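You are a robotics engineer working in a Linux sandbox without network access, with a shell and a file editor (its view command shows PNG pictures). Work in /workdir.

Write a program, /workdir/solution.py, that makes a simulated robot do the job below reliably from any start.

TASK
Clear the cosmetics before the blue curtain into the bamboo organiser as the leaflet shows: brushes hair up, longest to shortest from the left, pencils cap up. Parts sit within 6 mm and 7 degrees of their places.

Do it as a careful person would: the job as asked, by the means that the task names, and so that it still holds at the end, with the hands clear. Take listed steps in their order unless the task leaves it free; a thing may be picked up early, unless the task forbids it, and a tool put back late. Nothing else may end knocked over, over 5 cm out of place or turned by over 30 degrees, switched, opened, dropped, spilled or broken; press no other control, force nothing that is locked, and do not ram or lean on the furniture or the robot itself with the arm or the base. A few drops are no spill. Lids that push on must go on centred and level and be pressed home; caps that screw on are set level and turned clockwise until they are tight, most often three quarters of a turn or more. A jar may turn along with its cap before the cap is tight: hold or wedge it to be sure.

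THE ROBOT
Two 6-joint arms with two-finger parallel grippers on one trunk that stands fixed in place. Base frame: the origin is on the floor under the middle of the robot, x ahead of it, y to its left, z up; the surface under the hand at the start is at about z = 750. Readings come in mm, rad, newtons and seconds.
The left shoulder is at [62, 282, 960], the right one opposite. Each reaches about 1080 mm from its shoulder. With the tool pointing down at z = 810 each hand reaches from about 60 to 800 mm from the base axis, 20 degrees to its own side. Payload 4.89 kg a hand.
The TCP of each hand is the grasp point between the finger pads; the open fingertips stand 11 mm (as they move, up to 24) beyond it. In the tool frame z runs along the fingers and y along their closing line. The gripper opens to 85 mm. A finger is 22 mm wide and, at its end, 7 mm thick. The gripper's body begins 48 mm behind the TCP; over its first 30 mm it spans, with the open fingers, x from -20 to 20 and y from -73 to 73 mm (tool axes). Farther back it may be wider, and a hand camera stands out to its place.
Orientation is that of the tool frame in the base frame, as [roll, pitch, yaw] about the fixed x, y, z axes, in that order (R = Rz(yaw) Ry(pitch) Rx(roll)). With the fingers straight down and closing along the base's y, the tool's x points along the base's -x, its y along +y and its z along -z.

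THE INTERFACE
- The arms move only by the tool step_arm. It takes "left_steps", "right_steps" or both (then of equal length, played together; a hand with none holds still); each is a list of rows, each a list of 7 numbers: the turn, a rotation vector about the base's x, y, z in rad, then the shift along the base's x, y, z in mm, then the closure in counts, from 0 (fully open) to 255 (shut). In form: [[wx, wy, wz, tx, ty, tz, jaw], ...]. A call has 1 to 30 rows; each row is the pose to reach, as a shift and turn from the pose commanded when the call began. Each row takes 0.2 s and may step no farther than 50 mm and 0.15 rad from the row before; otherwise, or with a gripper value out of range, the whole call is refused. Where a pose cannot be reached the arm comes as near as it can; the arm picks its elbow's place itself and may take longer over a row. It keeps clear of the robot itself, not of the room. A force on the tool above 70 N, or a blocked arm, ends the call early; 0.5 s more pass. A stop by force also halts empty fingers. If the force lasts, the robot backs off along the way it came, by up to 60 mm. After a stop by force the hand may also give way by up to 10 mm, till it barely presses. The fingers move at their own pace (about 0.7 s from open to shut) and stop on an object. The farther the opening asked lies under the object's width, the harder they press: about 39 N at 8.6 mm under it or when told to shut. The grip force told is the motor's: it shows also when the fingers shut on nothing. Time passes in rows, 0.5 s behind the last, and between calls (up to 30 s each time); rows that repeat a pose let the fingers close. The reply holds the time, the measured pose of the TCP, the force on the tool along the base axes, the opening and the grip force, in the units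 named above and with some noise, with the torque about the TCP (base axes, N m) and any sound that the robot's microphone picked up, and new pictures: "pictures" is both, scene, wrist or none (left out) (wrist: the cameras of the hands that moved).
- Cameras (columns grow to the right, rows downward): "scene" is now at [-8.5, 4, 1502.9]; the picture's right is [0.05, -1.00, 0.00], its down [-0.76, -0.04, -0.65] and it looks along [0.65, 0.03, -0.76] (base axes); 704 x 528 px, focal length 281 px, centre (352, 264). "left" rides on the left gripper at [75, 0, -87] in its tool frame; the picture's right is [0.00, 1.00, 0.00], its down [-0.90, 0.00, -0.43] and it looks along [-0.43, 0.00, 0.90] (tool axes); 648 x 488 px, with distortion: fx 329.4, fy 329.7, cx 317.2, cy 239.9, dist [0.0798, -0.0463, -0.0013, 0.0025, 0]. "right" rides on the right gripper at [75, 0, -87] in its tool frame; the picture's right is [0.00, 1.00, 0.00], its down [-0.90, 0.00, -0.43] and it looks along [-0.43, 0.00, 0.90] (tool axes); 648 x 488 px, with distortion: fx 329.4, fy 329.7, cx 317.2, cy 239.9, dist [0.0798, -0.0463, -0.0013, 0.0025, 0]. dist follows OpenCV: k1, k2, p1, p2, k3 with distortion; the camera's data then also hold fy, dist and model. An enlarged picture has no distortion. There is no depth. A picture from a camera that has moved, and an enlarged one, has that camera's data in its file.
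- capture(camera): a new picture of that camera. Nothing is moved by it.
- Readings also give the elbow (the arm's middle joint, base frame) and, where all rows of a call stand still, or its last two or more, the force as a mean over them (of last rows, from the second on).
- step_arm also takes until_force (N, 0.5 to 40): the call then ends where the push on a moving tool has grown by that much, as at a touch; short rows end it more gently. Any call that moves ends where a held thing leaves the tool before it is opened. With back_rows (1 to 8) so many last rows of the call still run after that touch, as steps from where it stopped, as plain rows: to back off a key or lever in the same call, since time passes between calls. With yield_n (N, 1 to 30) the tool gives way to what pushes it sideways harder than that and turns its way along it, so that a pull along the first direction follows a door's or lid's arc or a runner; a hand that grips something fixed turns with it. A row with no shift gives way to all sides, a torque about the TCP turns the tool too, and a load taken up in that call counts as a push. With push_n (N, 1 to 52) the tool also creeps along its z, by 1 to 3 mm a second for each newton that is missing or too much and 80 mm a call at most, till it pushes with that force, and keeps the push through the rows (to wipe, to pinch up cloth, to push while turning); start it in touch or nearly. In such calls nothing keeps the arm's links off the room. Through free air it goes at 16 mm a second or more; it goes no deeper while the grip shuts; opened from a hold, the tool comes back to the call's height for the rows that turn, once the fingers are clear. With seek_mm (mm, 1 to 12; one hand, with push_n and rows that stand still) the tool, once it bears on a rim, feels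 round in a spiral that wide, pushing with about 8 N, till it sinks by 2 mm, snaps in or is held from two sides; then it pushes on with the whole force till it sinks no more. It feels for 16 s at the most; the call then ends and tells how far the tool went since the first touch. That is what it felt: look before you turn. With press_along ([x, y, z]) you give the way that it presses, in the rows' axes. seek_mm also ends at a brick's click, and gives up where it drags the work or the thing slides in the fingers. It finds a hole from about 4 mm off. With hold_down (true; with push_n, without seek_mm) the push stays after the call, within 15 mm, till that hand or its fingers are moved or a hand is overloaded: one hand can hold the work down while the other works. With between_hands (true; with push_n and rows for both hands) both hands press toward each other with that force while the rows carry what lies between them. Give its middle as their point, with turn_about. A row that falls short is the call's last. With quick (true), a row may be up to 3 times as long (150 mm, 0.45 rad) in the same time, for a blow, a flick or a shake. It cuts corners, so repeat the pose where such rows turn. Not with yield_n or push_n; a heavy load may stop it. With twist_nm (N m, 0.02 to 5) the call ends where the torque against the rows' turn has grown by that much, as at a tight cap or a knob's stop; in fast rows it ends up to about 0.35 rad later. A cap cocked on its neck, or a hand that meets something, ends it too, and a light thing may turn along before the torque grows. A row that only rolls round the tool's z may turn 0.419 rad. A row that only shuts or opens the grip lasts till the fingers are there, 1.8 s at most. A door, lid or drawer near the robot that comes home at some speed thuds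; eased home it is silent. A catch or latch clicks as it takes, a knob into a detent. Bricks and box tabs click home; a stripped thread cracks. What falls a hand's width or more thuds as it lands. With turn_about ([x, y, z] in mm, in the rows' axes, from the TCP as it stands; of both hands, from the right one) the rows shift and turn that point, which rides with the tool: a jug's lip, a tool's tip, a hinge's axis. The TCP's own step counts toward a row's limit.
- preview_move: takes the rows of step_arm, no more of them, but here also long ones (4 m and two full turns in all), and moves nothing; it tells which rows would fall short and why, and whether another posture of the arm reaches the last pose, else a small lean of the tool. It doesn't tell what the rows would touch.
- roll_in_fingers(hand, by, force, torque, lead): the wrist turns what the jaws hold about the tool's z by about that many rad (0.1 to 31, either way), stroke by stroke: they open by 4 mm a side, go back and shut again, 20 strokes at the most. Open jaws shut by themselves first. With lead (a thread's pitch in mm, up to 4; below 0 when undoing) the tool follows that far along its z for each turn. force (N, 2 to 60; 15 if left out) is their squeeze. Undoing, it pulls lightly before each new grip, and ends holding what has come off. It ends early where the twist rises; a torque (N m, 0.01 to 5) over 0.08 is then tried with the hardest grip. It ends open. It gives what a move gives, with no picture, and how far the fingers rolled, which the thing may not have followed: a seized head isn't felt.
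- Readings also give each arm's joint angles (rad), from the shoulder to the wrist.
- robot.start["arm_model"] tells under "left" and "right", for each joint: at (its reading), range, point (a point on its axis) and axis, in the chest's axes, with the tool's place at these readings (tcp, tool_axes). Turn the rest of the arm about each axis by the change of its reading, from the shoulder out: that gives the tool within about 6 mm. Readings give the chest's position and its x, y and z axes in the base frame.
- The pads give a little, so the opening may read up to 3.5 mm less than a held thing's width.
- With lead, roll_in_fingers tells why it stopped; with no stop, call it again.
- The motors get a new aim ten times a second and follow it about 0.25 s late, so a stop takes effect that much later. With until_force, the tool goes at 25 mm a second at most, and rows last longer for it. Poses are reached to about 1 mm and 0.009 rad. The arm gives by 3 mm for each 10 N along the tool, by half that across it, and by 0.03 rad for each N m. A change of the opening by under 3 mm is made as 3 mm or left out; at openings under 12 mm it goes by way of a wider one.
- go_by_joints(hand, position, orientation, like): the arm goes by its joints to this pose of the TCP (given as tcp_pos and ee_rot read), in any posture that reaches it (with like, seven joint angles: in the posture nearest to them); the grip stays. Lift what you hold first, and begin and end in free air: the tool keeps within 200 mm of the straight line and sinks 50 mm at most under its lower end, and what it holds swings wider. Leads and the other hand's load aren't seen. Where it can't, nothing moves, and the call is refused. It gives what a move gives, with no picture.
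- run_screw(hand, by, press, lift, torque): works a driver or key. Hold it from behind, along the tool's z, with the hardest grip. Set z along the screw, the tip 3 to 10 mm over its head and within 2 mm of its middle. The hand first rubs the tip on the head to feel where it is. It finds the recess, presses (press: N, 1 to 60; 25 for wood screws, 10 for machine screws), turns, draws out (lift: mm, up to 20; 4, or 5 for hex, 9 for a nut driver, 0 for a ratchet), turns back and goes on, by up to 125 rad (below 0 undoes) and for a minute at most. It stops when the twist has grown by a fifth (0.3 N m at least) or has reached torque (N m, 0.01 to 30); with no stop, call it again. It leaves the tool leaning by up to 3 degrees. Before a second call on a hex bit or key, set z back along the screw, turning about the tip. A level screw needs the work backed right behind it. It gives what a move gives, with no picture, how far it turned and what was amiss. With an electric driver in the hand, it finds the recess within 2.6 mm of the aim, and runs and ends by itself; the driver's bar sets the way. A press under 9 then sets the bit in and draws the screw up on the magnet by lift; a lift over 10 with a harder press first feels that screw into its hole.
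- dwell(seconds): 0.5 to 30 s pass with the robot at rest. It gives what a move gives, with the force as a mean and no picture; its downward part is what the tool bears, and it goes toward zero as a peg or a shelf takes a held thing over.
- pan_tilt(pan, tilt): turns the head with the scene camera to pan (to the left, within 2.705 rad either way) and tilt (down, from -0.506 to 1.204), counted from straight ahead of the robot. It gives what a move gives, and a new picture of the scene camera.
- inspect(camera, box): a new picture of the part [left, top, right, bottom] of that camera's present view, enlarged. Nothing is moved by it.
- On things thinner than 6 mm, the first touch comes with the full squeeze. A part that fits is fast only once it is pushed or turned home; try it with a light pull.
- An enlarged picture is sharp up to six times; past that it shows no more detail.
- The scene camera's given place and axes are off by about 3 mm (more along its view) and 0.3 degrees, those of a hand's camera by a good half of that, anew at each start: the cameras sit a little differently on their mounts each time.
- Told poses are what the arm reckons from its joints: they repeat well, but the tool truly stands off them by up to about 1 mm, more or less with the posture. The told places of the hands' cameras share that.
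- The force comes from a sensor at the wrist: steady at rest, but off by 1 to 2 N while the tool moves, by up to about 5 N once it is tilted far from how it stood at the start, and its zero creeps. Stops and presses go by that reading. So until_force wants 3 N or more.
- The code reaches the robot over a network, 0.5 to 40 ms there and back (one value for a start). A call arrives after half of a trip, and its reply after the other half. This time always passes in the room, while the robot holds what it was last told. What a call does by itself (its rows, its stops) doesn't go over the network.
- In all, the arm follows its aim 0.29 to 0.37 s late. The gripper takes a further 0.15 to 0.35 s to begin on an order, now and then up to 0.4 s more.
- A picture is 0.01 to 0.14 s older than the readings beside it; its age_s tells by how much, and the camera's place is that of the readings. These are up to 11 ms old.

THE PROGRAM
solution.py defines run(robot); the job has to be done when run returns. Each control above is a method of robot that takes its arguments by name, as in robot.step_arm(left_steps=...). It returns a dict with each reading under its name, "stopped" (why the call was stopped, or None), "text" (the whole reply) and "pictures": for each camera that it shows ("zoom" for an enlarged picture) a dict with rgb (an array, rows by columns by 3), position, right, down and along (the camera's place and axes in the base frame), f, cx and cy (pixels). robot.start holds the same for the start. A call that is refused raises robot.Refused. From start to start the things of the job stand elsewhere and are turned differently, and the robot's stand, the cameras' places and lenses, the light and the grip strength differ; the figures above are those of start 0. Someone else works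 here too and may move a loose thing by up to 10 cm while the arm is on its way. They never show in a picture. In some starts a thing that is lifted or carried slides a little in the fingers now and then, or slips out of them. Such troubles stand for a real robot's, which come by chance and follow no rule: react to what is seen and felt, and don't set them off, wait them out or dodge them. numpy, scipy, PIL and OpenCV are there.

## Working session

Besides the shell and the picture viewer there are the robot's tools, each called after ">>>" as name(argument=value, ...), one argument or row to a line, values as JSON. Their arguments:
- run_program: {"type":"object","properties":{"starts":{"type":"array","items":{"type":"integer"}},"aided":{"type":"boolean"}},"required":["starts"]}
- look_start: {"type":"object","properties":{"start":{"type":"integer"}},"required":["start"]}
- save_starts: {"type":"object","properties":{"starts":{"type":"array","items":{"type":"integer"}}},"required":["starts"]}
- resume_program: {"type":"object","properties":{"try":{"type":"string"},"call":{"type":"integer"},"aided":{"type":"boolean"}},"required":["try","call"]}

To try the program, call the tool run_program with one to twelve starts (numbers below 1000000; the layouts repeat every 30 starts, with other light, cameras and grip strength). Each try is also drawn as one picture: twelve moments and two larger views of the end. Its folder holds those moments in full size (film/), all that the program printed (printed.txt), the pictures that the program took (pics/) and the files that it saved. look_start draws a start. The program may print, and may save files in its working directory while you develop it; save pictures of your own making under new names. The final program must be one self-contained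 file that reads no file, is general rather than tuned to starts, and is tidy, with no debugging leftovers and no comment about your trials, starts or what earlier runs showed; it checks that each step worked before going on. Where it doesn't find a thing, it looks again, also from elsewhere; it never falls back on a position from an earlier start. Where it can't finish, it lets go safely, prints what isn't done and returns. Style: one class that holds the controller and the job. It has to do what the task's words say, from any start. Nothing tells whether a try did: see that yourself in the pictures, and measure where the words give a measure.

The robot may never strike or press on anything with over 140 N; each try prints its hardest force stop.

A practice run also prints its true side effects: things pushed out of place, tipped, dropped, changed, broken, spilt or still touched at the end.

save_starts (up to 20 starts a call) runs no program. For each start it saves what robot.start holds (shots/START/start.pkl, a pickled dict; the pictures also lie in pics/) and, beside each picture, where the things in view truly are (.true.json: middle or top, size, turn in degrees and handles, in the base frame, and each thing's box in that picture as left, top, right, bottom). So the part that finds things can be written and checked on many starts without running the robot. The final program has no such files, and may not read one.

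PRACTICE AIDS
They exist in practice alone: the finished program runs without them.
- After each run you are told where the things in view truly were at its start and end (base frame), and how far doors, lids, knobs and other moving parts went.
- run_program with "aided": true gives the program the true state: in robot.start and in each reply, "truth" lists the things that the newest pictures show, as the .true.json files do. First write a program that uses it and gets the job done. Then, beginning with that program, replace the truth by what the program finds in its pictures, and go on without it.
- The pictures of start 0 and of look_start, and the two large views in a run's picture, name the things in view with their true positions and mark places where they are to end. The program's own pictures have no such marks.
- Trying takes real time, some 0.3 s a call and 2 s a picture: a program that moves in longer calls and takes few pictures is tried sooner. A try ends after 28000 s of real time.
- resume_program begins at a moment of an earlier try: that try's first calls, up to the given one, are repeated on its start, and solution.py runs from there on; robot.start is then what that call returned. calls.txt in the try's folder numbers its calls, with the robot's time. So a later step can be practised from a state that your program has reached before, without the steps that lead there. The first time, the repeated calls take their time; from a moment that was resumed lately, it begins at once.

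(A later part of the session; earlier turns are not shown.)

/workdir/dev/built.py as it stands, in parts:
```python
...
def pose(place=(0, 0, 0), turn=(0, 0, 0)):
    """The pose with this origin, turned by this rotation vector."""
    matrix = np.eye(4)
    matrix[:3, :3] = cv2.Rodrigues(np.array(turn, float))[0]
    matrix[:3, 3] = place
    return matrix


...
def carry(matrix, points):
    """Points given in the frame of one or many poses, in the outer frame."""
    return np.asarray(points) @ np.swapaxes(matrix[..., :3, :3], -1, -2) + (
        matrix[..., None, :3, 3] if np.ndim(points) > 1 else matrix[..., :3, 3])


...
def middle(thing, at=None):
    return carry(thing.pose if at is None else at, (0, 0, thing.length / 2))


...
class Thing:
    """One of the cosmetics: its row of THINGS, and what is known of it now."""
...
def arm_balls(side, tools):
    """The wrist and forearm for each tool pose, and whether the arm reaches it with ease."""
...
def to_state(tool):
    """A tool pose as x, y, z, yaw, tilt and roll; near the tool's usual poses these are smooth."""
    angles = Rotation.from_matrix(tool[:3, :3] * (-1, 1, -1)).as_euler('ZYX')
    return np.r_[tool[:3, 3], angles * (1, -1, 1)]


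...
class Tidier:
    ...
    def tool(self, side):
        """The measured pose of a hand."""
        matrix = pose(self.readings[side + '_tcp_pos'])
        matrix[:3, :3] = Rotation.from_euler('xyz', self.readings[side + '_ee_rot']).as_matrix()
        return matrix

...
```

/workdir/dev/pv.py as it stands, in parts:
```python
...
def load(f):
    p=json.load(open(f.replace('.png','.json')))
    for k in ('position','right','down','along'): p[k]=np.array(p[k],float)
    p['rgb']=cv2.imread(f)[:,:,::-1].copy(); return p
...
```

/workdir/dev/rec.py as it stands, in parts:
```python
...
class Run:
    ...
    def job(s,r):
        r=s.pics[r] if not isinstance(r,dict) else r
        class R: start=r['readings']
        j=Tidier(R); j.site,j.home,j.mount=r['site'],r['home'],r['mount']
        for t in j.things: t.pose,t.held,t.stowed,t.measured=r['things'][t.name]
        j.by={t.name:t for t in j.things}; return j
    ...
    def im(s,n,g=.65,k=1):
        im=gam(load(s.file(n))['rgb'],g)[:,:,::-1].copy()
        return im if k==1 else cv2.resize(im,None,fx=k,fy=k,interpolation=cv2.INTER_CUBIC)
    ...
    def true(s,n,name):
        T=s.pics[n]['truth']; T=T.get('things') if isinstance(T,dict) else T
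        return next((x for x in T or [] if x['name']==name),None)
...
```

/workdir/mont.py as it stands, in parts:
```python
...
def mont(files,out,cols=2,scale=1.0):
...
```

```bash
cd /workdir && export OMP_NUM_THREADS=1 OPENBLAS_NUM_THREADS=1; cat > dev/h11.py <<'E'
from rec import *
np.set_printoptions(suppress=True,precision=1)
for d in sorted(sum((glob.glob(g) for g in sys.argv[1:]),[])):
    R=Run(d)
    for r in R.rec:
        if r['kind']=='fit_held':
            n=r['pic']
            if n not in R.pics: continue
            P=R.pics[n]; x=R.true(n,r['name'])
            if not x: continue
            t=Thing(r['name']); j=R.job(n); tool=j.tool('left'); c=np.array(x['centre'])
            at=tool@r['held']; e=c-middle(t,at)
            if x['tilt']>=2.5 or np.abs(e[:2]).max()>2.2 or (t.lies and abs(e[2])>2.5) or r['out'][1]<.42: print(d[-8:],n,t.name,'e',e,'tilt',x['tilt'],'score %.2f'%r['out'][1],'share %.2f'%r['out'][2],'w',P['readings']['left_grip_width'])
E
cd dev; python3 h11.py '/workdir/runs/019_*' '/workdir/runs/018_*'
```

```text
8_start0 83 powder brush e [-0.   0.2 -7.3] tilt 1 score 0.70 share 0.54 w 12.4
8_start0 89 powder brush e [ 0.2  0.2 -7.4] tilt 1 score 0.70 share 0.54 w 12.4
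8_start0 95 powder brush e [-0.1 -0.2 -7.2] tilt 1 score 0.65 share 0.60 w 12.4
8_start0 207 blush brush e [ 0.1 -0.3 -5.9] tilt 0 score 0.66 share 0.61 w 13.5
8_start0 212 blush brush e [-0.4 -0.4 -5.3] tilt 1 score 0.67 share 0.61 w 13.5
8_start0 316 lip balm e [ 0.8 -0.2 -3.2] tilt 1 score 0.63 share 0.67 w 13.5
8_start0 351 eyeliner pen e [ 0.4 -0.7 -3.1] tilt 1 score 0.74 share 0.64 w 8.4
8_start1 124 eyeliner brush e [-0.3  0.6 -9. ] tilt 1 score 0.77 share 0.73 w 5.5
8_start1 130 eyeliner brush e [-0.4 -0.3 -9.2] tilt 1 score 0.77 share 0.71 w 5.5
8_start1 136 eyeliner brush e [  0.3   1.  -12.6] tilt 1 score 0.74 share 0.77 w 5.5
8_start1 142 eyeliner brush e [ -1.4  -1.3 -14. ] tilt 2 score 0.80 share 0.69 w 5.2
8_start1 169 eyeliner brush e [-3.7 -2.  -1.6] tilt 4 score 0.69 share 0.83 w 5.2
8_start1 175 eyeliner brush e [-4.4 -3.  13.3] tilt 5 score 0.67 share 0.98 w 5.2
8_start1 181 eyeliner brush e [-4.  -3.2 32. ] tilt 6 score 0.69 share 0.98 w 5.2
8_start1 187 eyeliner brush e [-4.9 -3.7 32.1] tilt 7 score 0.71 share 0.97 w 5.2
8_start1 193 eyeliner brush e [-6.  -3.9 31.7] tilt 7 score 0.71 share 0.97 w 5.2
8_start1 394 lip balm e [ 0.7  0.2 -3.5] tilt 1 score 0.66 share 0.73 w 13.7
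8_start1 429 eyeliner pen e [ 0.8  1.  -3.5] tilt 0 score 0.75 share 0.75 w 8.4
8_start1 1128 cleansing balm jar e [-3.   0.8 -9.1] tilt 0 score 0.59 share 0.83 w 73.6
8_start1 1177 cleansing balm jar e [-2.6  0.3 -8.9] tilt 1 score 0.61 share 0.83 w 73.6
8_start1 1220 cleansing balm jar e [-2.4  0.5 -9.9] tilt 0 score 0.58 share 0.83 w 73.2
8_start1 1263 cleansing balm jar e [-3.  -0.1 -9.8] tilt 0 score 0.60 share 0.82 w 72.8
8_start1 1306 cleansing balm jar e [-2.3  0.4 -9.3] tilt 0 score 0.59 share 0.84 w 73.6
8_start1 1350 cleansing balm jar e [-2.6  0.3 -9.2] tilt 1 score 0.56 share 0.85 w 73.2
8_start1 2301 face cream jar e [ -2.3  -0.5 -24.1] tilt 3 score 0.41 share 0.84 w 72.8
8_start1 2309 face cream jar e [  1.3   1.  -13.2] tilt 3 score 0.50 share 0.90 w 72.8
8_start1 2313 face cream jar e [  0.5   0.9 -11.9] tilt 4 score 0.48 share 0.92 w 72.8
8_start1 2317 face cream jar e [-0.2  0.8 -9.8] tilt 4 score 0.50 share 0.92 w 72.8
_start13 172 blush brush e [ 0.2 -0.9 -3.1] tilt 0 score 0.66 share 0.60 w 13.5
_start13 178 blush brush e [ 0.1 -0.2 -3.4] tilt 0 score 0.66 share 0.63 w 13.5
_start13 182 blush brush e [ 0.8  0.2 -3.4] tilt 0 score 0.68 share 0.61 w 13.5
_start13 186 blush brush e [ 0.3 -0.1 -3.7] tilt 0 score 0.66 share 0.62 w 13.5
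_start13 214 blush brush e [ 0.1  0.2 -3.5] tilt 1 score 0.67 share 0.61 w 13.5
_start13 220 blush brush e [ 0.4  0.3 -2.9] tilt 1 score 0.67 share 0.63 w 13.5
_start13 224 blush brush e [ 0.5  0.3 -4. ] tilt 1 score 0.67 share 0.60 w 13.5
_start13 230 blush brush e [ 0.4 -0.6 -3.8] tilt 1 score 0.67 share 0.61 w 13.5
_start13 257 blush brush e [ 0.   0.6 -5.1] tilt 0 score 0.66 share 0.60 w 13.5
_start13 263 blush brush e [ 0.7  0.  -3.1] tilt 0 score 0.68 share 0.62 w 13.5
_start13 268 blush brush e [-0.1 -0.2 -3.4] tilt 1 score 0.67 share 0.64 w 13.5
_start13 272 blush brush e [-0.  -0.8 -3.3] tilt 2 score 0.67 share 0.65 w 13.5
_start13 300 blush brush e [ 0.  -0.7 -3.4] tilt 0 score 0.66 share 0.63 w 13.5
_start13 306 blush brush e [ 0.7 -0.4 -3. ] tilt 0 score 0.66 share 0.60 w 13.5
_start13 311 blush brush e [ 0.   0.3 -4.2] tilt 1 score 0.67 share 0.63 w 13.5
_start13 343 blush brush e [ 0.6 -0.5 -3.6] tilt 0 score 0.65 share 0.62 w 13.5
_start13 349 blush brush e [ 0.1 -0.4 -3.7] tilt 0 score 0.66 share 0.59 w 13.5
_start13 353 blush brush e [-0.2  0.4 -3.4] tilt 0 score 0.67 share 0.61 w 13.5
_start13 357 blush brush e [ 0.2  0.2 -3.5] tilt 1 score 0.66 share 0.65 w 13.5
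_start13 504 eyeliner pen e [ 0.3 -0.4 -3.2] tilt 0 score 0.73 share 0.68 w 8.2
_start13 542 eyebrow pencil e [ 0.1  0.4 -2.6] tilt 1 score 0.64 share 0.82 w 9.6
_start13 1207 cleansing balm jar e [-2.2  0.9 -8.7] tilt 3 score 0.60 share 0.82 w 73.6
_start13 1701 cleansing balm jar e [-2.7  0.  -9.7] tilt 0 score 0.57 share 0.84 w 73.6
_start16 149 eyebrow brush e [ 0.2 -0.4 -2.6] tilt 1 score 0.74 share 0.69 w 11.0
_start16 192 blush brush e [-0.2 -0.6 -3.6] tilt 1 score 0.67 share 0.62 w 13.7
_start16 281 lip balm e [ 0.   0.5 -2.6] tilt 1 score 0.67 share 0.76 w 13.7
_start16 301 eyeliner pen e [ 0.6  0.4 -3.3] tilt 0 score 0.74 share 0.75 w 8.4
_start19 97 powder brush e [ 0.4  0.6 -7.1] tilt 1 score 0.66 share 0.66 w 12.6
_start19 118 eyeliner brush e [ 1.3  0.1 -2.7] tilt 1 score 0.73 share 0.77 w 5.5
_start19 188 blush brush e [-0.2  0.1 -3.5] tilt 0 score 0.70 share 0.64 w 13.7
_start19 194 blush brush e [-1.1  0.5 -3.7] tilt 0 score 0.70 share 0.67 w 13.7
_start19 200 blush brush e [-0.5  0.7 -4.1] tilt 1 score 0.70 share 0.66 w 13.7
_start19 206 blush brush e [-0.3  0.4 -4.4] tilt 1 score 0.69 share 0.65 w 13.7
_start19 210 blush brush e [-1.2  0.3 -4.3] tilt 1 score 0.70 share 0.62 w 13.7
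_start19 236 blush brush e [-0.3 -0.2 -4. ] tilt 0 score 0.68 share 0.63 w 13.7
_start19 242 blush brush e [-0.8  0.8 -5.9] tilt 0 score 0.68 share 0.62 w 13.7
_start19 316 eyeshadow brush e [-0.3  0.5 -7.4] tilt 1 score 0.66 share 0.73 w 9.6
_start19 370 eyeliner pen e [-0.  -0.6 -3.3] tilt 1 score 0.77 share 0.75 w 8.5
_start19 424 eyebrow pencil e [-1.   0.  -3.8] tilt 0 score 0.68 share 0.80 w 10.0
_start19 606 face cream jar e [-2.7 -0.4 -4.5] tilt 0 score 0.60 share 0.81 w 72.9
_start19 670 face cream jar e [-2.4 -1.  -3.8] tilt 0 score 0.60 share 0.83 w 72.9
_start19 813 face cream jar e [-2.2 -0.6 -4.3] tilt 0 score 0.66 share 0.80 w 72.5
_start19 860 face cream jar e [-2.4 -0.3 -3.5] tilt 0 score 0.60 share 0.84 w 72.5
_start19 1001 cleansing balm jar e [-2.4 -1.7 -9.1] tilt 0 score 0.38 share 0.86 w 73.3
_start19 1007 cleansing balm jar e [ -1.3  -0.9 -11.9] tilt 0 score 0.38 share 0.85 w 73.3
_start19 1013 cleansing balm jar e [ -0.8  -0.7 -12. ] tilt 0 score 0.37 share 0.85 w 73.3
_start19 1017 cleansing balm jar e [ -0.4  -0.8 -11.6] tilt 1 score 0.39 share 0.85 w 73.3
_start19 1021 cleansing balm jar e [ -1.1  -1.  -12.3] tilt 0 score 0.41 share 0.85 w 73.3
_start19 1050 cleansing balm jar e [-3.2 -2.8 -7. ] tilt 4 score 0.41 share 0.87 w 73.6
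_start22 86 powder brush e [ 0.4 -0.6 -5.5] tilt 1 score 0.64 share 0.62 w 12.1
_start22 200 blush brush e [ 0.2 -0.8 -3.5] tilt 1 score 0.69 share 0.62 w 13.6
_start22 206 blush brush e [-0.8 -0.4 -3.9] tilt 1 score 0.69 share 0.62 w 13.6
_start22 210 blush brush e [-0.5 -0.5 -3. ] tilt 0 score 0.70 share 0.63 w 13.6
_start22 214 blush brush e [-0.4 -0.4 -4.3] tilt 1 score 0.69 share 0.64 w 13.6
_start22 375 eyeliner pen e [-0.2  0.  -3. ] tilt 0 score 0.75 share 0.86 w 8.3
_start22 413 eyebrow pencil e [ 0.1  0.7 -2.6] tilt 1 score 0.60 share 0.85 w 9.5
_start22 607 cleansing balm jar e [-2.6  2.  -8.8] tilt 0 score 0.59 share 0.83 w 73.6
_start22 663 cleansing balm jar e [-2.6  1.5 -8.9] tilt 0 score 0.60 share 0.84 w 73.6
_start22 1402 cleansing balm jar e [-2.3  1.2 -9.3] tilt 1 score 0.53 share 0.86 w 73.6
_start25 74 powder brush e [ 0.7  0.  -3.9] tilt 1 score 0.69 share 0.58 w 12.5
_start25 81 powder brush e [ 0.3  0.5 -3.7] tilt 1 score 0.73 share 0.58 w 12.5
_start25 88 powder brush e [ 0.4 -0.2 -3.4] tilt 0 score 0.72 share 0.56 w 12.5
_start25 150 eyebrow brush e [ 0.4  0.2 -4.2] tilt 1 score 0.75 share 0.66 w 11.3
_start25 293 lip balm e [ 0.  -0.4 -2.9] tilt 2 score 0.60 share 0.86 w 13.7
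_start25 330 eyeliner pen e [ 0.5  0.4 -2.8] tilt 0 score 0.77 share 0.72 w 8.4
_start25 365 eyebrow pencil e [ 0.3  0.3 -2.6] tilt 0 score 0.64 share 0.71 w 9.6
_start25 384 lip liner e [ 0.4  0.3 -3.3] tilt 1 score 0.69 share 0.59 w 8.4
_start25 725 cleansing balm jar e [-2.6 -0.9 -8.9] tilt 0 score 0.57 share 0.82 w 73.7
_start25 1021 cleansing balm jar e [-2.2 -1.3 -8.4] tilt 0 score 0.58 share 0.79 w 73.7
_start25 1264 cleansing balm jar e [-2.2  1.6 -9.7] tilt 0 score 0.60 share 0.81 w 72.7
_start25 1898 cleansing balm jar e [-2.   2.3 -9. ] tilt 0 score 0.51 share 0.86 w 73.7
_start27 103 eyeliner brush e [ 0.5  0.3 -7.5] tilt 1 score 0.77 share 0.76 w 5.1
_start27 109 eyeliner brush e [-0.3 -0.4 -8.5] tilt 1 score 0.76 share 0.76 w 5.1
_start27 115 eyeliner brush e [  0.8   1.  -11.1] tilt 1 score 0.76 share 0.76 w 5.1
_start27 120 eyeliner brush e [-0.1  1.  -7.2] tilt 1 score 0.76 share 0.79 w 5.1
_start27 144 eyeliner brush e [-3.1 -3.4 -2.5] tilt 5 score 0.77 share 0.70 w 5.1
_start27 149 eyeliner brush e [-3.7 -2.9  2.5] tilt 5 score 0.78 share 0.67 w 5.1
_start27 154 eyeliner brush e [-3.3 -3.  -6.7] tilt 5 score 0.80 share 0.65 w 5.1
_start27 159 eyeliner brush e [-3.3 -3.3 -7.7] tilt 5 score 0.77 share 0.71 w 5.1
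_start27 164 eyeliner brush e [-3.3 -3.6  2.8] tilt 5 score 0.78 share 0.68 w 5.1
_start27 228 eyebrow brush e [ 1.4  0.5 -2.9] tilt 0 score 0.76 share 0.69 w 11.2
_start27 238 eyebrow brush e [ 0.7 -0.1 -2.9] tilt 0 score 0.78 share 0.66 w 11.2
_start27 304 blush brush e [-0.4 -0.2 -3.9] tilt 1 score 0.66 share 0.65 w 13.6
_start27 310 blush brush e [-0.2  0.1 -4. ] tilt 1 score 0.67 share 0.64 w 13.6
_start27 314 blush brush e [ 0.1 -0.1 -3.8] tilt 0 score 0.65 share 0.66 w 13.6
_start27 439 eyeliner pen e [-0.1  0.2 -3.9] tilt 1 score 0.74 share 0.74 w 8.3
_start27 474 eyebrow pencil e [-0.3  0.8 -3.3] tilt 0 score 0.63 share 0.79 w 9.6
_start27 867 cleansing balm jar e [-3.1 -0.1 -9.8] tilt 0 score 0.54 share 0.82 w 72.8
_start27 1087 cleansing balm jar e [-2.4  0.  -9.3] tilt 0 score 0.52 share 0.84 w 72.3
_start27 1197 cleansing balm jar e [-2.2  0.  -7.8] tilt 0 score 0.44 share 0.85 w 73.3
_start27 1253 cleansing balm jar e [-2.4  0.6 -9.3] tilt 0 score 0.52 share 0.84 w 72.8
_start27 1363 cleansing balm jar e [-3.1  0.2 -8.6] tilt 0 score 0.41 share 0.85 w 73.3
_start27 1416 cleansing balm jar e [-4.4  4.8 -8.9] tilt 0 score 0.38 share 0.87 w 73.3
_start27 2130 cleansing balm jar e [-0.7 -0.5 -9.1] tilt 0 score 0.41 share 0.84 w 73.3
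_start27 2135 cleansing balm jar e [ -0.2   0.1 -13.4] tilt 0 score 0.42 share 0.85 w 73.3
_start27 2139 cleansing balm jar e [  0.9   0.2 -13.6] tilt 1 score 0.42 share 0.85 w 73.3
_start27 2144 cleansing balm jar e [ -0.1   0.4 -13.5] tilt 0 score 0.42 share 0.85 w 73.3
_start27 2148 cleansing balm jar e [  1.1   0.2 -12.8] tilt 0 score 0.41 share 0.85 w 73.3
_start28 95 powder brush e [-0.2 -0.2 -6.4] tilt 1 score 0.67 share 0.57 w 12.4
_start28 101 powder brush e [ 0.1 -0.  -7.2] tilt 1 score 0.67 share 0.57 w 12.4
_start28 107 powder brush e [-0.5 -0.5 -6.8] tilt 1 score 0.67 share 0.55 w 12.4
_start28 113 powder brush e [-0.4 -0.1 -7. ] tilt 1 score 0.68 share 0.57 w 12.4
_start28 144 powder brush e [ 0.4 -0.9 -3. ] tilt 0 score 0.68 share 0.55 w 12.4
_start28 150 powder brush e [ 0.1 -0.4 -7.3] tilt 0 score 0.68 share 0.55 w 12.4
_start28 157 powder brush e [ 0.2  0.1 -6.6] tilt 0 score 0.68 share 0.55 w 12.4
_start28 163 powder brush e [-0.1 -0.5 -6.1] tilt 1 score 0.65 share 0.62 w 12.4
_start28 195 powder brush e [ 0.1 -0.1 -6.6] tilt 1 score 0.67 share 0.56 w 12.4
_start28 201 powder brush e [ 0.3 -0.3 -6.6] tilt 1 score 0.67 share 0.56 w 12.4
_start28 207 powder brush e [ 0.3  0.  -6.4] tilt 1 score 0.66 share 0.57 w 12.4
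_start28 214 powder brush e [-0.2 -0.3 -6.8] tilt 1 score 0.67 share 0.57 w 12.4
_start28 244 powder brush e [-0.2 -0.  -6.5] tilt 0 score 0.68 share 0.56 w 12.4
_start28 250 powder brush e [-0.3 -0.2 -7.3] tilt 1 score 0.69 share 0.55 w 12.4
_start28 256 powder brush e [-0.7 -0.1 -6.9] tilt 1 score 0.68 share 0.55 w 12.4
_start28 262 powder brush e [-0.1 -0.2 -6.3] tilt 1 score 0.67 share 0.54 w 12.0
_start28 293 powder brush e [ 0.5 -0.4 -3.7] tilt 0 score 0.68 share 0.55 w 12.4
_start28 300 powder brush e [ 0.4  0.1 -6.8] tilt 1 score 0.68 share 0.54 w 12.0
_start28 307 powder brush e [ 0.3  0.1 -6.4] tilt 1 score 0.67 share 0.56 w 12.4
_start28 313 powder brush e [-0.  -0.6 -6.7] tilt 2 score 0.65 share 0.62 w 12.4
_start28 343 powder brush e [ 0.6 -0.3 -3.4] tilt 1 score 0.65 share 0.62 w 12.4
_start28 350 powder brush e [ 0.5 -0.9 -2.7] tilt 0 score 0.67 share 0.57 w 12.4
_start28 357 powder brush e [-0.3 -0.8 -6.4] tilt 1 score 0.66 share 0.57 w 12.4
_start28 363 powder brush e [ 0.1 -1.  -7.3] tilt 2 score 0.67 share 0.55 w 12.4
_start28 393 powder brush e [ 0.3  0.2 -6.5] tilt 0 score 0.63 share 0.65 w 12.4
_start28 420 eyeliner brush e [ -0.4  -0.1 -14.9] tilt 1 score 0.73 share 0.74 w 5.5
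_start28 426 eyeliner brush e [  0.1  -0.1 -19.4] tilt 1 score 0.74 share 0.70 w 5.5
_start28 432 eyeliner brush e [  0.1   0.1 -11.4] tilt 0 score 0.75 share 0.68 w 5.5
_start28 438 eyeliner brush e [ -1.6  -1.4 -15.5] tilt 2 score 0.74 share 0.70 w 5.5
_start28 481 eyeliner brush e [-4.4 -1.9  1.3] tilt 5 score 0.73 share 0.66 w 5.2
_start28 487 eyeliner brush e [-4.1 -2.8  7.4] tilt 5 score 0.75 share 0.66 w 5.2
_start28 493 eyeliner brush e [-3.7 -3.   9. ] tilt 5 score 0.73 share 0.69 w 5.2
_start28 499 eyeliner brush e [-3.4 -3.2  8.8] tilt 6 score 0.76 share 0.69 w 5.2
_start28 505 eyeliner brush e [-4.1 -2.9  6.9] tilt 6 score 0.75 share 0.72 w 5.2
_start28 606 blush brush e [-0.7 -0.  -3.4] tilt 0 score 0.67 share 0.66 w 13.7
_start28 611 blush brush e [ 0.4 -0.4 -6. ] tilt 0 score 0.65 share 0.67 w 13.7
_start28 753 eyeliner pen e [ 0.2 -0.2 -3.8] tilt 0 score 0.76 share 0.69 w 8.4
_start28 789 eyebrow pencil e [ 0.2  0.1 -3.5] tilt 0 score 0.70 share 0.73 w 9.6
8_start3 79 powder brush e [ 0.4 -0.  -3.8] tilt 0 score 0.67 share 0.58 w 12.0
8_start3 86 powder brush e [ 0.1 -0.4 -3.6] tilt 0 score 0.68 share 0.58 w 12.0
8_start3 185 blush brush e [ 0.2  0.3 -4. ] tilt 1 score 0.70 share 0.58 w 13.6
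8_start3 189 blush brush e [-0.   0.2 -3.2] tilt 0 score 0.70 share 0.57 w 13.6
8_start3 195 blush brush e [-0.6  0.1 -2.6] tilt 0 score 0.70 share 0.58 w 13.6
8_start3 199 blush brush e [ 0.4  0.5 -2.8] tilt 0 score 0.71 share 0.58 w 13.6
8_start3 227 blush brush e [-0.5 -0.3 -2.9] tilt 0 score 0.70 share 0.59 w 13.6
8_start3 233 blush brush e [ 0.3 -0.5 -3.6] tilt 1 score 0.71 share 0.58 w 13.6
8_start3 518 eyeliner pen e [ 0.  -0.  -3.1] tilt 0 score 0.72 share 0.69 w 8.4
8_start3 553 eyebrow pencil e [ 0.4  0.3 -2.5] tilt 0 score 0.67 share 0.82 w 9.6
8_start3 572 lip liner e [ 0.4 -0.2 -3.3] tilt 1 score 0.61 share 0.62 w 8.4
8_start3 958 cleansing balm jar e [-2.4 -1.2 -8.9] tilt 0 score 0.48 share 0.86 w 73.6
8_start3 1005 cleansing balm jar e [-2.2 -1.3 -8.7] tilt 1 score 0.45 share 0.85 w 73.6
8_start3 1327 cleansing balm jar e [-2.4 -0.9 -8.6] tilt 0 score 0.44 share 0.85 w 72.8
8_start3 1464 lip balm e [ 0.5  0.3 -3.3] tilt 0 score 0.75 share 0.68 w 13.6
8_start3 1589 cleansing balm jar e [-2.3  2.3 -9.6] tilt 0 score 0.48 share 0.86 w 73.6
8_start3 1680 cleansing balm jar e [-1.8  2.3 -8.8] tilt 0 score 0.49 share 0.85 w 72.8
8_start3 1728 cleansing balm jar e [-2.4  1.5 -9.8] tilt 0 score 0.49 share 0.85 w 73.6
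8_start3 1868 cleansing balm jar e [-2.5 -1.1 -8.4] tilt 0 score 0.47 share 0.84 w 72.8
8_start3 2055 cleansing balm jar e [-2.5 -1.8 -9.9] tilt 1 score 0.47 share 0.85 w 73.2
8_start5 114 eyeliner brush e [ 0.9 -1.  -7.7] tilt 1 score 0.80 share 0.76 w 5.1
8_start5 306 lip balm e [ 0.5 -0.7 -2.8] tilt 1 score 0.60 share 0.79 w 13.6
8_start5 326 eyeliner pen e [-0.  -0.3 -3.5] tilt 1 score 0.75 share 0.74 w 8.3
8_start5 361 eyebrow pencil e [-0.4  0.6 -3.8] tilt 1 score 0.71 share 0.83 w 9.6
8_start5 380 lip liner e [-0.1 -0.2 -3.1] tilt 0 score 0.73 share 0.76 w 8.3
8_start9 77 powder brush e [4.9 0.1 3.3] tilt 4 score 0.65 share 0.66 w 12.5
8_start9 82 powder brush e [ 4.6 -0.4 -4.4] tilt 4 score 0.64 share 0.66 w 12.5
8_start9 87 powder brush e [ 4.7 -0.2 -4.4] tilt 4 score 0.64 share 0.65 w 12.5
8_start9 92 powder brush e [ 4.6  0.3 -4.5] tilt 4 score 0.65 share 0.64 w 12.5
8_start9 97 powder brush e [ 5.  -0.  -4.9] tilt 4 score 0.64 share 0.66 w 12.5
8_start9 129 powder brush e [-0.  -0.4 -3.4] tilt 1 score 0.62 share 0.66 w 12.9
8_start9 136 powder brush e [ 0.2  0.3 -3.2] tilt 1 score 0.63 share 0.66 w 12.9
8_start9 157 eyeliner brush e [ 0.4  0.4 -2.6] tilt 1 score 0.73 share 0.82 w 5.7
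8_start9 253 blush brush e [ 0.  -0.1 -3.6] tilt 0 score 0.68 share 0.61 w 13.7
8_start9 259 blush brush e [ 0.1  0.3 -3.5] tilt 1 score 0.67 share 0.62 w 13.7
8_start9 263 blush brush e [ 0.4 -0.4 -3. ] tilt 1 score 0.69 share 0.63 w 13.7
8_start9 291 blush brush e [-0.2 -0.3 -3.4] tilt 0 score 0.67 share 0.62 w 13.7
8_start9 297 blush brush e [-0.8  0.1 -3.3] tilt 0 score 0.68 share 0.62 w 13.7
8_start9 303 blush brush e [-0.4  0.1 -3.6] tilt 0 score 0.67 share 0.63 w 13.7
8_start9 307 blush brush e [ 0.3  0.1 -3.5] tilt 1 score 0.67 share 0.64 w 13.7
8_start9 418 lip balm e [ 0.6  0.5 -3. ] tilt 1 score 0.62 share 0.69 w 13.7
8_start9 489 eyebrow pencil e [-0.7  0.3 -2.9] tilt 0 score 0.68 share 0.68 w 9.5
8_start9 508 lip liner e [-0.1  0.2 -3.3] tilt 0 score 0.59 share 0.62 w 8.4
_start62 135 eyeliner brush e [ 0.   0.  -9.6] tilt 0 score 0.69 share 0.71 w 5.7
_start62 321 lip balm e [ 0.5 -0.6 -3.3] tilt 1 score 0.68 share 0.68 w 14.0
_start62 356 eyeliner pen e [ 0.1  0.4 -3.7] tilt 1 score 0.75 share 0.76 w 8.4
_start62 391 eyebrow pencil e [ 0.8 -0.6 -2.6] tilt 0 score 0.67 share 0.68 w 9.7
_start62 458 toner bottle e [ 1.2  2.4 -8.3] tilt 0 score 0.51 share 0.45 w 45.6
_start62 532 cleansing balm jar e [ 1.   1.  -9.6] tilt 0 score 0.33 share 0.86 w 73.2
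_start64 110 eyeliner brush e [ 0.4 -0.7 -6.8] tilt 1 score 0.68 share 0.77 w 5.6
_start64 403 lip liner e [-0.7  0.3 -2.6] tilt 2 score 0.69 share 0.70 w 8.4
_start66 96 powder brush e [ 1.5 -0.6  6. ] tilt 2 score 0.60 share 0.79 w 11.6
_start66 274 lip balm e [-0.7 -0.5 -3.4] tilt 0 score 0.68 share 0.69 w 13.6
_start66 310 eyeliner pen e [ 0.3 -0.8 -2.8] tilt 0 score 0.78 share 0.64 w 8.4
_start66 345 eyebrow pencil e [-0.3 -1.  -2.8] tilt 1 score 0.65 share 0.68 w 10.0
_start66 493 face powder jar e [ 0.1 -0.4 -4.1] tilt 0 score 0.42 share 0.73 w 61.2
_start67 95 eyeliner brush e [ 0.6 -0.8 -8.3] tilt 1 score 0.69 share 0.81 w 5.8
_start67 268 lip balm e [ 0.4  0.  -2.5] tilt 0 score 0.67 share 0.74 w 13.7
_start67 288 eyeliner pen e [-0.   0.4 -3. ] tilt 0 score 0.74 share 0.72 w 8.3
_start67 376 toner bottle e [ 2.6  2.1 -7.9] tilt 1 score 0.55 share 0.44 w 46.1
_start67 506 face cream jar e [-2.6  1.  -4.1] tilt 0 score 0.50 share 0.86 w 72.4
_start68 95 eyeliner brush e [-0.1  0.4 -8.5] tilt 1 score 0.69 share 0.77 w 6.0
_start68 250 lip balm e [ 0.  -0.2 -3.4] tilt 0 score 0.66 share 0.69 w 13.6
_start68 493 foundation bottle e [ 2.3 -0.2 -8.9] tilt 0 score 0.54 share 1.00 w 34.0
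_start70 111 eyeliner brush e [  0.1  -1.2 -10.5] tilt 1 score 0.70 share 0.71 w 4.8
_start70 280 lip balm e [ 0.2  0.2 -3.4] tilt 1 score 0.68 share 0.68 w 13.6
_start70 316 eyeliner pen e [ 0.6 -0.5 -3.5] tilt 0 score 0.74 share 0.61 w 8.4
_start70 371 lip liner e [ 0.1  0.8 -3. ] tilt 1 score 0.60 share 0.76 w 8.4
_start70 375 lip liner e [-1.1  1.7 -3.2] tilt 1 score 0.57 share 0.76 w 8.4
_start70 396 lip liner e [-0.4 -0.4 -3.7] tilt 1 score 0.65 share 0.80 w 8.4
_start71 116 eyeliner brush e [-0.2 -0.5 -9.2] tilt 0 score 0.72 share 0.76 w 5.2
_start71 335 eyeliner pen e [ 0.5  0.  -2.8] tilt 2 score 0.73 share 0.69 w 8.4
_start71 427 toner bottle e [ 1.3  2.4 -8.7] tilt 0 score 0.51 share 0.39 w 46.4
_start71 516 cleansing balm jar e [ 0.8  1.1 -8.7] tilt 0 score 0.40 share 0.84 w 72.9
_start72 272 lip balm e [ 0.8  0.3 -4.7] tilt 1 score 0.65 share 0.67 w 13.7
_start72 347 lip liner e [-0.5  0.6 -3.1] tilt 1 score 0.68 share 0.69 w 8.4
_start72 992 foundation bottle e [  0.3  -0.7 -15.7] tilt 90 score 0.54 share 0.93 w 34.1
_start72 996 foundation bottle e [  2.2  -1.  -15.7] tilt 90 score 0.50 share 0.95 w 34.1
_start74 109 eyeliner brush e [ 0.5 -0.6 -7.7] tilt 1 score 0.68 share 0.84 w 5.5
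_start74 323 eyeliner pen e [ 0.5  0.1 -3.7] tilt 0 score 0.69 share 0.66 w 8.4
_start74 384 lip liner e [-0.5  2.5 -2.4] tilt 0 score 0.50 share 0.76 w 8.4
_start75 155 eyeliner brush e [ -34.1 -256.8 -166.7] tilt 89 score 0.64 share 0.74 w 6.7
_start75 265 lip brush e [  4.   94.5 -82.4] tilt 177 score 0.66 share 0.54 w 6.1
_start75 389 lip balm e [ 0.8 -0.1 -3.7] tilt 0 score 0.70 share 0.73 w 13.7
_start75 541 lotion pump bottle e [  3.    1.6 -10.4] tilt 0 score 0.68 share 0.42 w 49.6
_start75 564 lotion pump bottle e [-3.3  0.2 -9.1] tilt 1 score 0.57 share 0.52 w 49.1
_start75 586 lotion pump bottle e [  2.6   2.  -10.4] tilt 0 score 0.71 share 0.40 w 49.1
_start77 97 eyeliner brush e [ 0.1  0.7 -8.5] tilt 0 score 0.74 share 0.72 w 5.5
_start77 308 eyeliner pen e [ 0.7 -0.3 -4.4] tilt 1 score 0.71 share 0.66 w 8.5
_start77 414 lotion pump bottle e [  2.5   1.7 -10.1] tilt 0 score 0.67 share 0.41 w 49.2
_start78 131 eyeliner brush e [ 0.6 -0.3 -7.7] tilt 2 score 0.62 share 0.72 w 5.8
_start78 303 lip balm e [ 0.4 -0.3 -3.4] tilt 0 score 0.67 share 0.64 w 13.7
_start78 338 eyeliner pen e [ 0.5  0.2 -3. ] tilt 0 score 0.78 share 0.55 w 8.3
_start78 501 cleansing balm jar e [  0.9   0.3 -10.3] tilt 0 score 0.41 share 0.84 w 73.1
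```

```bash
cd /workdir && grep -H -i "left the\|leaves\|slip\|thud" runs/018_*/log.txt runs/019_*/log.txt | cut -c1-200 | head -30
```

```text
runs/018_start1/log.txt:1671 2505.1    stop stopped in row 10 (left hand): the held thing left the tool; the comma [] [-1.4 -1.3  2.1] 22.8
runs/018_start19/log.txt: 403  695.1    stop stopped in row 19 (left hand): the held thing left the tool; the comma [] [-0.4  0.4  1.6] 0.0
runs/018_start9/log.txt: 981 1616.6    stop stopped in row 22 (left hand): the held thing left the tool; the comma [] [ 1.3  4.3 12.3] 3.0
runs/018_start9/log.txt: 982 1617.8    stop stopped in row 3 (left hand): the held thing left the tool; the comman [] [ 0.3  0.1 -0.2] 0.0
runs/019_start66/log.txt: 363  639.3    stop stopped in row 5 (left hand): the held thing left the tool; the comman [] [ 0.5  0.  -0.3] 0.0
runs/019_start68/log.txt: 394  722.5    stop stopped in row 8 (left hand): the held thing left the tool; the comman [] [-0.9  0.7  0.1] 13.2
runs/019_start68/log.txt: 451  828.4    stop stopped in row 7 (left hand): the held thing left the tool; the comman [] [-0.3 -0.2  3.3] 5.2
runs/019_start68/log.txt: 452  829.3    stop stopped in row 3 (left hand): the held thing left the tool; the comman [] [-0.5  1.1  0.7] 0.0
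runs/019_start72/log.txt: 444  815.5    stop stopped in row 10 (left hand): the held thing left the tool; the comma [] [-0.2  0.1  0.5] 20.9
runs/019_start72/log.txt: 756 1325.5    stop stopped in row 11 (left hand): the held thing left the tool; the comma [] [-0.9  0.4 -1. ] 0.0
```

```bash
cd /workdir && cat dev/ctx.sh; grep -n "blocked" runs/019_start64/log.txt | head; ls runs/019_start64 runs/019_start64/film
```

```text
#!/bin/bash
# ctx.sh RUN from to
d=$1; [ -d /workdir/runs/$d ] || d=018_start$1
echo "== $1 $2-$3"; awk -v a=$2 -v b=$3 '$1>=a && $1<=b' /workdir/runs/$d/log.txt | grep -v "stop stopped in row [0-9]* ([a-z]* hand): the force" | grep -v "(7, False)" | sed -E 's/^ *([0-9]+) +[0-9.]+ +/\1 /' | cut -c1-${4:-170}
145: 159  262.4    stop stopped in row 13 (right hand): the arm was blocked (forearm on someth [] [-0.2  0.7 -0.1] 25.7
158: 175  285.1    stop stopped in row 13 (right hand): the arm was blocked (forearm on someth [] [-0.2  1.2  0. ] 24.8
runs/019_start64:
calls.txt
film
film.png
log.txt
pics
printed.txt
rec.pkl
solution.py

runs/019_start64/film:
00_0s.png
01_37s.png
02_72s.png
03_123s.png
04_180s.png
05_254s.png
06_331s.png
07_466s.png
08_614s.png
09_757s.png
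10_889s.png
11_992s.png
```

```bash
cd /workdir && dev/ctx.sh 019_start66 355 372 150; dev/ctx.sh 019_start68 386 400 150;  dev/ctx.sh 019_start68 443 458 150; dev/ctx.sh 019_start72 436 446 150; dev/ctx.sh 019_start64 148 180 170; grep -E "^ *(158|159|174|175) " runs/019_start64/calls.txt | cut -c1-400
```

```text
== 019_start66 355-372
355 fit_resting lip liner (8, False) d [-0.   0.3  0.8] score 0.73 share 1.00 true-est [-1.8 -1.4 -0.2] tilt 90 yaw 179.0
356 fit_resting lip liner (1.5, False) d [-0.  -0.5  0.5] score 0.66 share 1.00 true-est [-2.4 -0.9 -0.2] tilt 90 yaw 179.0
359 feel (4.5, 4.0) False left to go [ 0.3  0.2 -0.2] F [ 0.3  0.7 -0.4]
360 feel (0.8,) True left to go [0.2 0.1 3.2] F [ 0.6  1.  -0.5]
362 GRASP lip liner True w 8.4 24.8
363 stop stopped in row 5 (left hand): the held thing left the tool; the comman [] [ 0.5  0.  -0.3] 0.0
363 INSERT lip liner False w 0.0 24.8
364 LOSE lip liner
364 LAY_DOWN lip liner None w 0.0 24.8
364 PUT_ASIDE lip liner None w 0.0 24.8
368 search 1 found ['lip liner'] missing []
370 fit_resting lip liner (8, True) d [-0.   1.4  0.2] score 0.79 share 1.00 true-est [-0.7 -1.6  0.8] tilt 90 yaw 96.0
371 fit_resting lip liner (1.5, False) d [-0.  -0.5  0.7] score 0.55 share 1.00 true-est [-1.5 -1.1  0.8] tilt 90 yaw 96.0
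371 cap_evidence lip liner 1.286
371 SURVEY  None w 85.2 24.8
371 PLAN lip liner -> ('lip liner', 'left', 'room 8.0 gap 18', array([718.5,  75.7, 777.2,   5.4, -28.5,   0. ]), None) 0.0s
== 019_start68 386-400
386 fit_resting lotion pump bottle (1.5, False) d [ 0.5 -0.3 -0. ] score 0.64 share 1.00 true-est [ -0.7  -0.  -10.3] tilt 0 yaw -89.0
386 nozzle_turn lotion pump bottle -0.015
386 WITHDRAW lotion pump bottle None w 85.2 25.2
386 PLAN face cream jar -> ('face cream jar', 'left', 'room 6.9 gap 85', array([746.2, -70.2, 790. , -49.7,  -0. ,   0. ]), None) 0.1s
388 fit_resting face cream jar (8, False) d [0.1 0.  0. ] score 0.75 share 0.89 true-est [-0.3  0.2 -4.5] tilt 0 yaw -70.0
389 fit_resting face cream jar (1.5, False) d [-0.1  0.   0. ] score 0.70 share 0.89 true-est [-0.2  0.2 -4.5] tilt 0 yaw -70.0
392 feel (4.5, 4.0) False left to go [-0.4  0.8 -0.4] F [-0.5  1.2  0.9]
393 GRASP face cream jar True w 72.4 25.2
394 stop stopped in row 8 (left hand): the held thing left the tool; the comman [] [-0.9  0.7  0.1] 13.2
394 INSERT face cream jar False w 13.2 25.2
396 LOSE face cream jar
396 LAY_DOWN face cream jar None w 0.0 25.2
396 PUT_ASIDE face cream jar None w 0.0 25.2
== 019_start68 443-458
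445 fit_resting face powder jar (8, False) d [0. 0. 0.] score 0.68 share 1.00 true-est [ 0.1 -0.3 -4.2] tilt 0 yaw -100.0
446 fit_resting face powder jar (1.5, False) d [ 0.2 -0.1  0. ] score 0.55 share 1.00 true-est [-0.1 -0.2 -4.2] tilt 0 yaw -100.0
449 feel (4.5, 4.0) False left to go [ 0.3  0.5 -0.2] F [-0.1  1.1  1.2]
450 GRASP face powder jar True w 61.2 25.2
451 stop stopped in row 7 (left hand): the held thing left the tool; the comman [] [-0.3 -0.2  3.3] 5.2
451 INSERT face powder jar False w 5.2 25.2
452 stop stopped in row 3 (left hand): the held thing left the tool; the comman [] [-0.5  1.1  0.7] 0.0
452 LOSE face powder jar
452 LAY_DOWN face powder jar None w 0.0 25.2
452 PUT_ASIDE face powder jar None w 0.0 25.2
== 019_start72 436-446
436 fit_resting lotion pump bottle (1.5, False) d [ 0.3 -0.1 -0. ] score 0.65 share 1.00 true-est [ -1.4   1.1 -10. ] tilt 0 yaw -89.0
436 nozzle_turn lotion pump bottle -0.025
436 WITHDRAW lotion pump bottle None w 85.2 24.7
436 PLAN face cream jar -> ('face cream jar', 'left', 'room 7.1 gap 85', array([696.5, -71.9, 790. , -49.7,  -0. ,   0. ]), None) 0.1s
438 fit_resting face cream jar (8, False) d [-0.6  0.1  0. ] score 0.77 share 0.90 true-est [ 0.1  1.8 -4.5] tilt 0 yaw -70.0
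439 fit_resting face cream jar (1.5, False) d [ 0.3 -0.2  0. ] score 0.71 share 0.90 true-est [-0.2  2.  -4.5] tilt 0 yaw -70.0
442 feel (4.5, 4.0) False left to go [ 0.5 -0.1  0. ] F [-0.8  0.5  0.9]
443 GRASP face cream jar True w 72.5 24.7
444 stop stopped in row 10 (left hand): the held thing left the tool; the comma [] [-0.2  0.1  0.5] 20.9
444 INSERT face cream jar False w 20.9 24.7
446 LOSE face cream jar
446 LAY_DOWN face cream jar None w 0.0 24.7
446 PUT_ASIDE face cream jar None w 0.0 24.7
== 019_start64 148-180
148 feel (0.8, 3.0) True left to go [-0.2  0.1  8.2] F [-3.6  1.3  0.5]
149 RELEASE eyebrow brush foot [ 0.  -0.2  0.3] lean [-0.1  0.2]
149 INSERT eyebrow brush True w 18.0 85.2
151 fit_leaning eyebrow brush () d [ 0.  -0.5 -0. ] score 0.78 share 1.00 true-est [0.4 0.1 0.6] tilt 0 yaw -179.0
151 WITHDRAW eyebrow brush None w 18.0 85.2
151 PLAN blush brush -> ('blush brush', 'right', 'room 6.0 gap 25', array([ 754.6, -393.6,  777.1,  -20.4,   17.1,    0. ]), array([ 601.7, -155.5,  757. ])) 0.2s
154 fit_resting blush brush (8, False) d [0.  0.2 0.7] score 0.82 share 0.73 true-est [-1.3  1.   0. ] tilt 89 yaw 159.0
155 fit_resting blush brush (1.5, False) d [-0.   0.  -0.1] score 0.77 share 0.73 true-est [-1.2  1.   0. ] tilt 89 yaw 159.0
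158 feel (4.5, 4.0) False left to go [ 1.6 -0.6  4.4] F [-0.3  0.6  0.6]
159 stop stopped in row 13 (right hand): the arm was blocked (forearm on someth [] [-0.2  0.7 -0.1] 25.7
159 feel (0.8,) True left to go [ 5.6 -2.  25.1] F [-0.2  0.7 -0.1]
161 GRASP blush brush False w 18.0 25.7
165 search 1 found [] missing []
167 fit_resting blush brush (8, True) d [-0.   0.  -1.1] score 0.84 share 1.00 true-est [-0.1  0.6  0. ] tilt 89 yaw 159.0
168 fit_resting blush brush (1.5, False) d [ 0.  -0.1  0.3] score 0.79 share 1.00 true-est [-0.3  0.8  0. ] tilt 89 yaw 159.0
168 SURVEY  None w 18.0 84.9
168 PLAN blush brush -> ('blush brush', 'right', 'room 5.8 gap 25', array([ 754.3, -393.4,  777.1,  -20.4,   17.1,    0. ]), array([ 601.7, -155.5,  757. ])) 0.2s
170 fit_resting blush brush (8, False) d [0.  0.2 0.7] score 0.82 share 0.73 true-est [-1.   0.8  0. ] tilt 89 yaw 159.0
171 fit_resting blush brush (1.5, False) d [0.  0.  0.1] score 0.76 share 0.74 true-est [-1.1  0.8  0. ] tilt 89 yaw 159.0
174 feel (4.5, 4.0) False left to go [ 2.  -0.   4.5] F [-0.2  0.9  0.8]
175 stop stopped in row 13 (right hand): the arm was blocked (forearm on someth [] [-0.2  1.2  0. ] 24.8
175 feel (0.8,) True left to go [ 5.3 -2.4 24.6] F [-0.2  1.2  0. ]
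177 GRASP blush brush False w 18.0 24.8
158 258.6 s step_arm
159 262.4 s step_arm
174 281.3 s step_arm
175 285.1 s step_arm
```

View /workdir/runs/019_start64/film/05_254s.png

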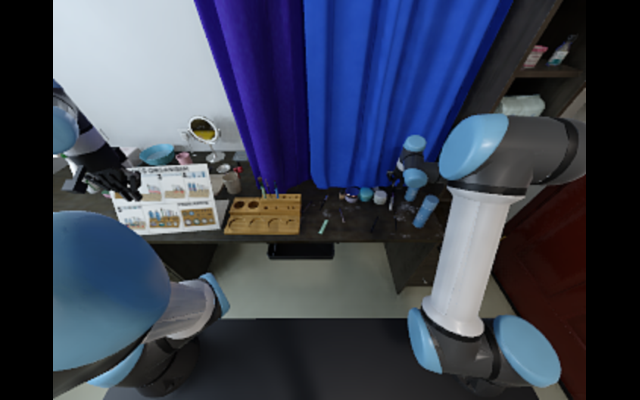

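```bash
cd /workdir/dev && export OMP_NUM_THREADS=1 OPENBLAS_NUM_THREADS=1; cat > t1.py <<'E'
from rec import *
np.set_printoptions(suppress=True,precision=2,linewidth=150)
R=Run('019_start64')
P=R.pics[154]; j=R.job(154)
print({k:v for k,v in P['readings'].items() if k.startswith('right')})
tool=j.tool('right'); print(to_state(tool))
print(arm_balls('right',tool[None])[0][0])
for t in j.things:
    if t.pose is not None and not t.lies: print(t.name,middle(t))
print(j.home[:3,3])
mont([R.im(154),R.im(167)],'/workdir/pics/a.png',2)
E
python3 t1.py
```

```text
{'right_tcp_pos': [754.8, -393.6, 846.7], 'right_ee_rot': [-3.138, 0.302, 2.781], 'right_contact_force': [-0.4, 0.5, 0.6], 'right_wrist_torque': [-0.06, -0.04, -0.01], 'right_grip_width': 25.1, 'right_grip_force': 0.2, 'right_joint angles': [-0.131, 0.579, 0.0, 1.74, 2.613, 1.642, 0.222], 'right_elbow': [292.1, -442.9, 1316.1], 'right_mean force': [-0.23, 0.18, 0.21], "right joints allow a turn about the tool's z of": [2.793, -3.142]}
[ 754.8  -393.6   846.7    -0.36    0.3    -0.  ]
[[ 704.38 -373.89 1020.46   48.  ]
 [ 694.68 -370.1  1053.88   48.  ]
 [ 682.77 -365.44 1094.93   48.  ]
 [ 640.23 -361.69 1063.31   48.  ]
 [ 575.59 -353.94 1043.67   48.  ]
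 [ 585.55 -415.56 1048.87   48.  ]
 [ 575.43 -499.96 1048.87   48.  ]
 [ 543.29 -477.97 1080.82   48.  ]
 [ 509.01 -473.86 1112.76   48.  ]
 [ 474.72 -469.75 1144.71   48.  ]
 [ 440.44 -465.63 1176.65   48.  ]
 [ 406.16 -461.52 1208.6    48.  ]
 [ 371.87 -457.41 1240.54   48.  ]
 [ 337.59 -453.3  1272.49   48.  ]
 [ 303.31 -449.19 1304.43   48.  ]]
toner bottle [ 570.84 -469.32  835.5 ]
lotion pump bottle [ 742.75 -480.53  832.5 ]
face cream jar [ 746.09 -171.32  774.5 ]
cleansing balm jar [ 747.45 -243.76  776.5 ]
face powder jar [ 724.99 -316.54  773.25]
foundation bottle [ 741.71 -117.88  782.  ]
[611.73 264.49  -0.  ]
```

```bash
cd /workdir/dev && export OMP_NUM_THREADS=1 OPENBLAS_NUM_THREADS=1; cat > t1.py <<'E'
from rec import *
np.set_printoptions(suppress=True,precision=1,linewidth=150)
S=pickle.load(open('/workdir/shots/4/start.pkl','rb'))
m=S['arm_model']['right']; 
R=Run('019_start64')
P=R.pics[154]; q=P['readings']['right_joint angles']
js=m['joints'] if 'joints' in m else m
T=np.eye(4)
for k,J in enumerate(js):
    p=np.array(J['point'],float); a=np.array(J['axis'],float)
    print(k,carry(T,p)+S['chest position'],np.round(T[:3,:3]@a,2).tolist())
    T=T@pose(p,a*(q[k]-J['at']))@pose(-p)
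print(carry(T,m['tcp'])+S['chest position'])
T=P['truth']; T=T.get('things') if isinstance(T,dict) else T
for n in (154,167,170):
  for x in R.pics[n]['truth']:
    if 'toner' in x['name'] or 'lotion' in x['name']: print(n,x)
E
python3 t1.py; grep -n "blocked" ../runs/019_start64/printed.txt ../runs/019_start64/calls.txt | head -3; cat ../runs/019_start64/printed.txt | cut -c1-300
```

```text
All is in the organiser.
t 992 calls 543 grasp blush brush failed@161; grasp blush brush failed@177Traceback (most recent call last):
  File "/workdir/dev/t1.py", line 10, in <module>
    p=np.array(J['point'],float); a=np.array(J['axis'],float)
               ~^^^^^^^^^
TypeError: string indices must be integers, not 'str'
```

```bash
cd /workdir/dev && export OMP_NUM_THREADS=1 OPENBLAS_NUM_THREADS=1; python3 - <<'E'
import pickle
S=pickle.load(open('/workdir/shots/4/start.pkl','rb'))
print(S['arm_model']['right'])
E
```

```text
{'at': [0.0007, 0.19618, 0.0, 1.7188, 1.9141, 1.57132, 0.00262], 'range': [[-2.96706, 2.96706], [-1.65806, 1.95477], [0.0, 0.0], [0.03491, 2.86234], [-1.15192, 4.76475], [-2.96706, 2.96706], [-3.05433, 3.05433]], 'point': [[60.0, -420.0, 0.0], [59.9, -282.0, 0.0], [59.9, -282.0, 0.0], [142.8, -413.0, 416.8], [511.9, -412.7, 284.6], [511.8, -285.7, 284.6], [611.7, -285.7, 184.5]], 'axis': [[0.0, 0.0, 1.0], [-0.0006, 1.0, 0.0], [0.0, 0.0, 0.0], [-0.0006, 1.0, 0.0], [0.0006, -1.0, 0.0], [-1.0, -0.0006, 0.0007], [-0.0007, -0.0005, -1.0]], 'slides': [False, False, False, False, False, False, False], 'tcp': [611.6, -285.8, 42.5], 'tool_axes': [[-1.0, 0.0019, 0.0007], [0.0019, 1.0, -0.0005], [-0.0007, -0.0005, -1.0]]}
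```

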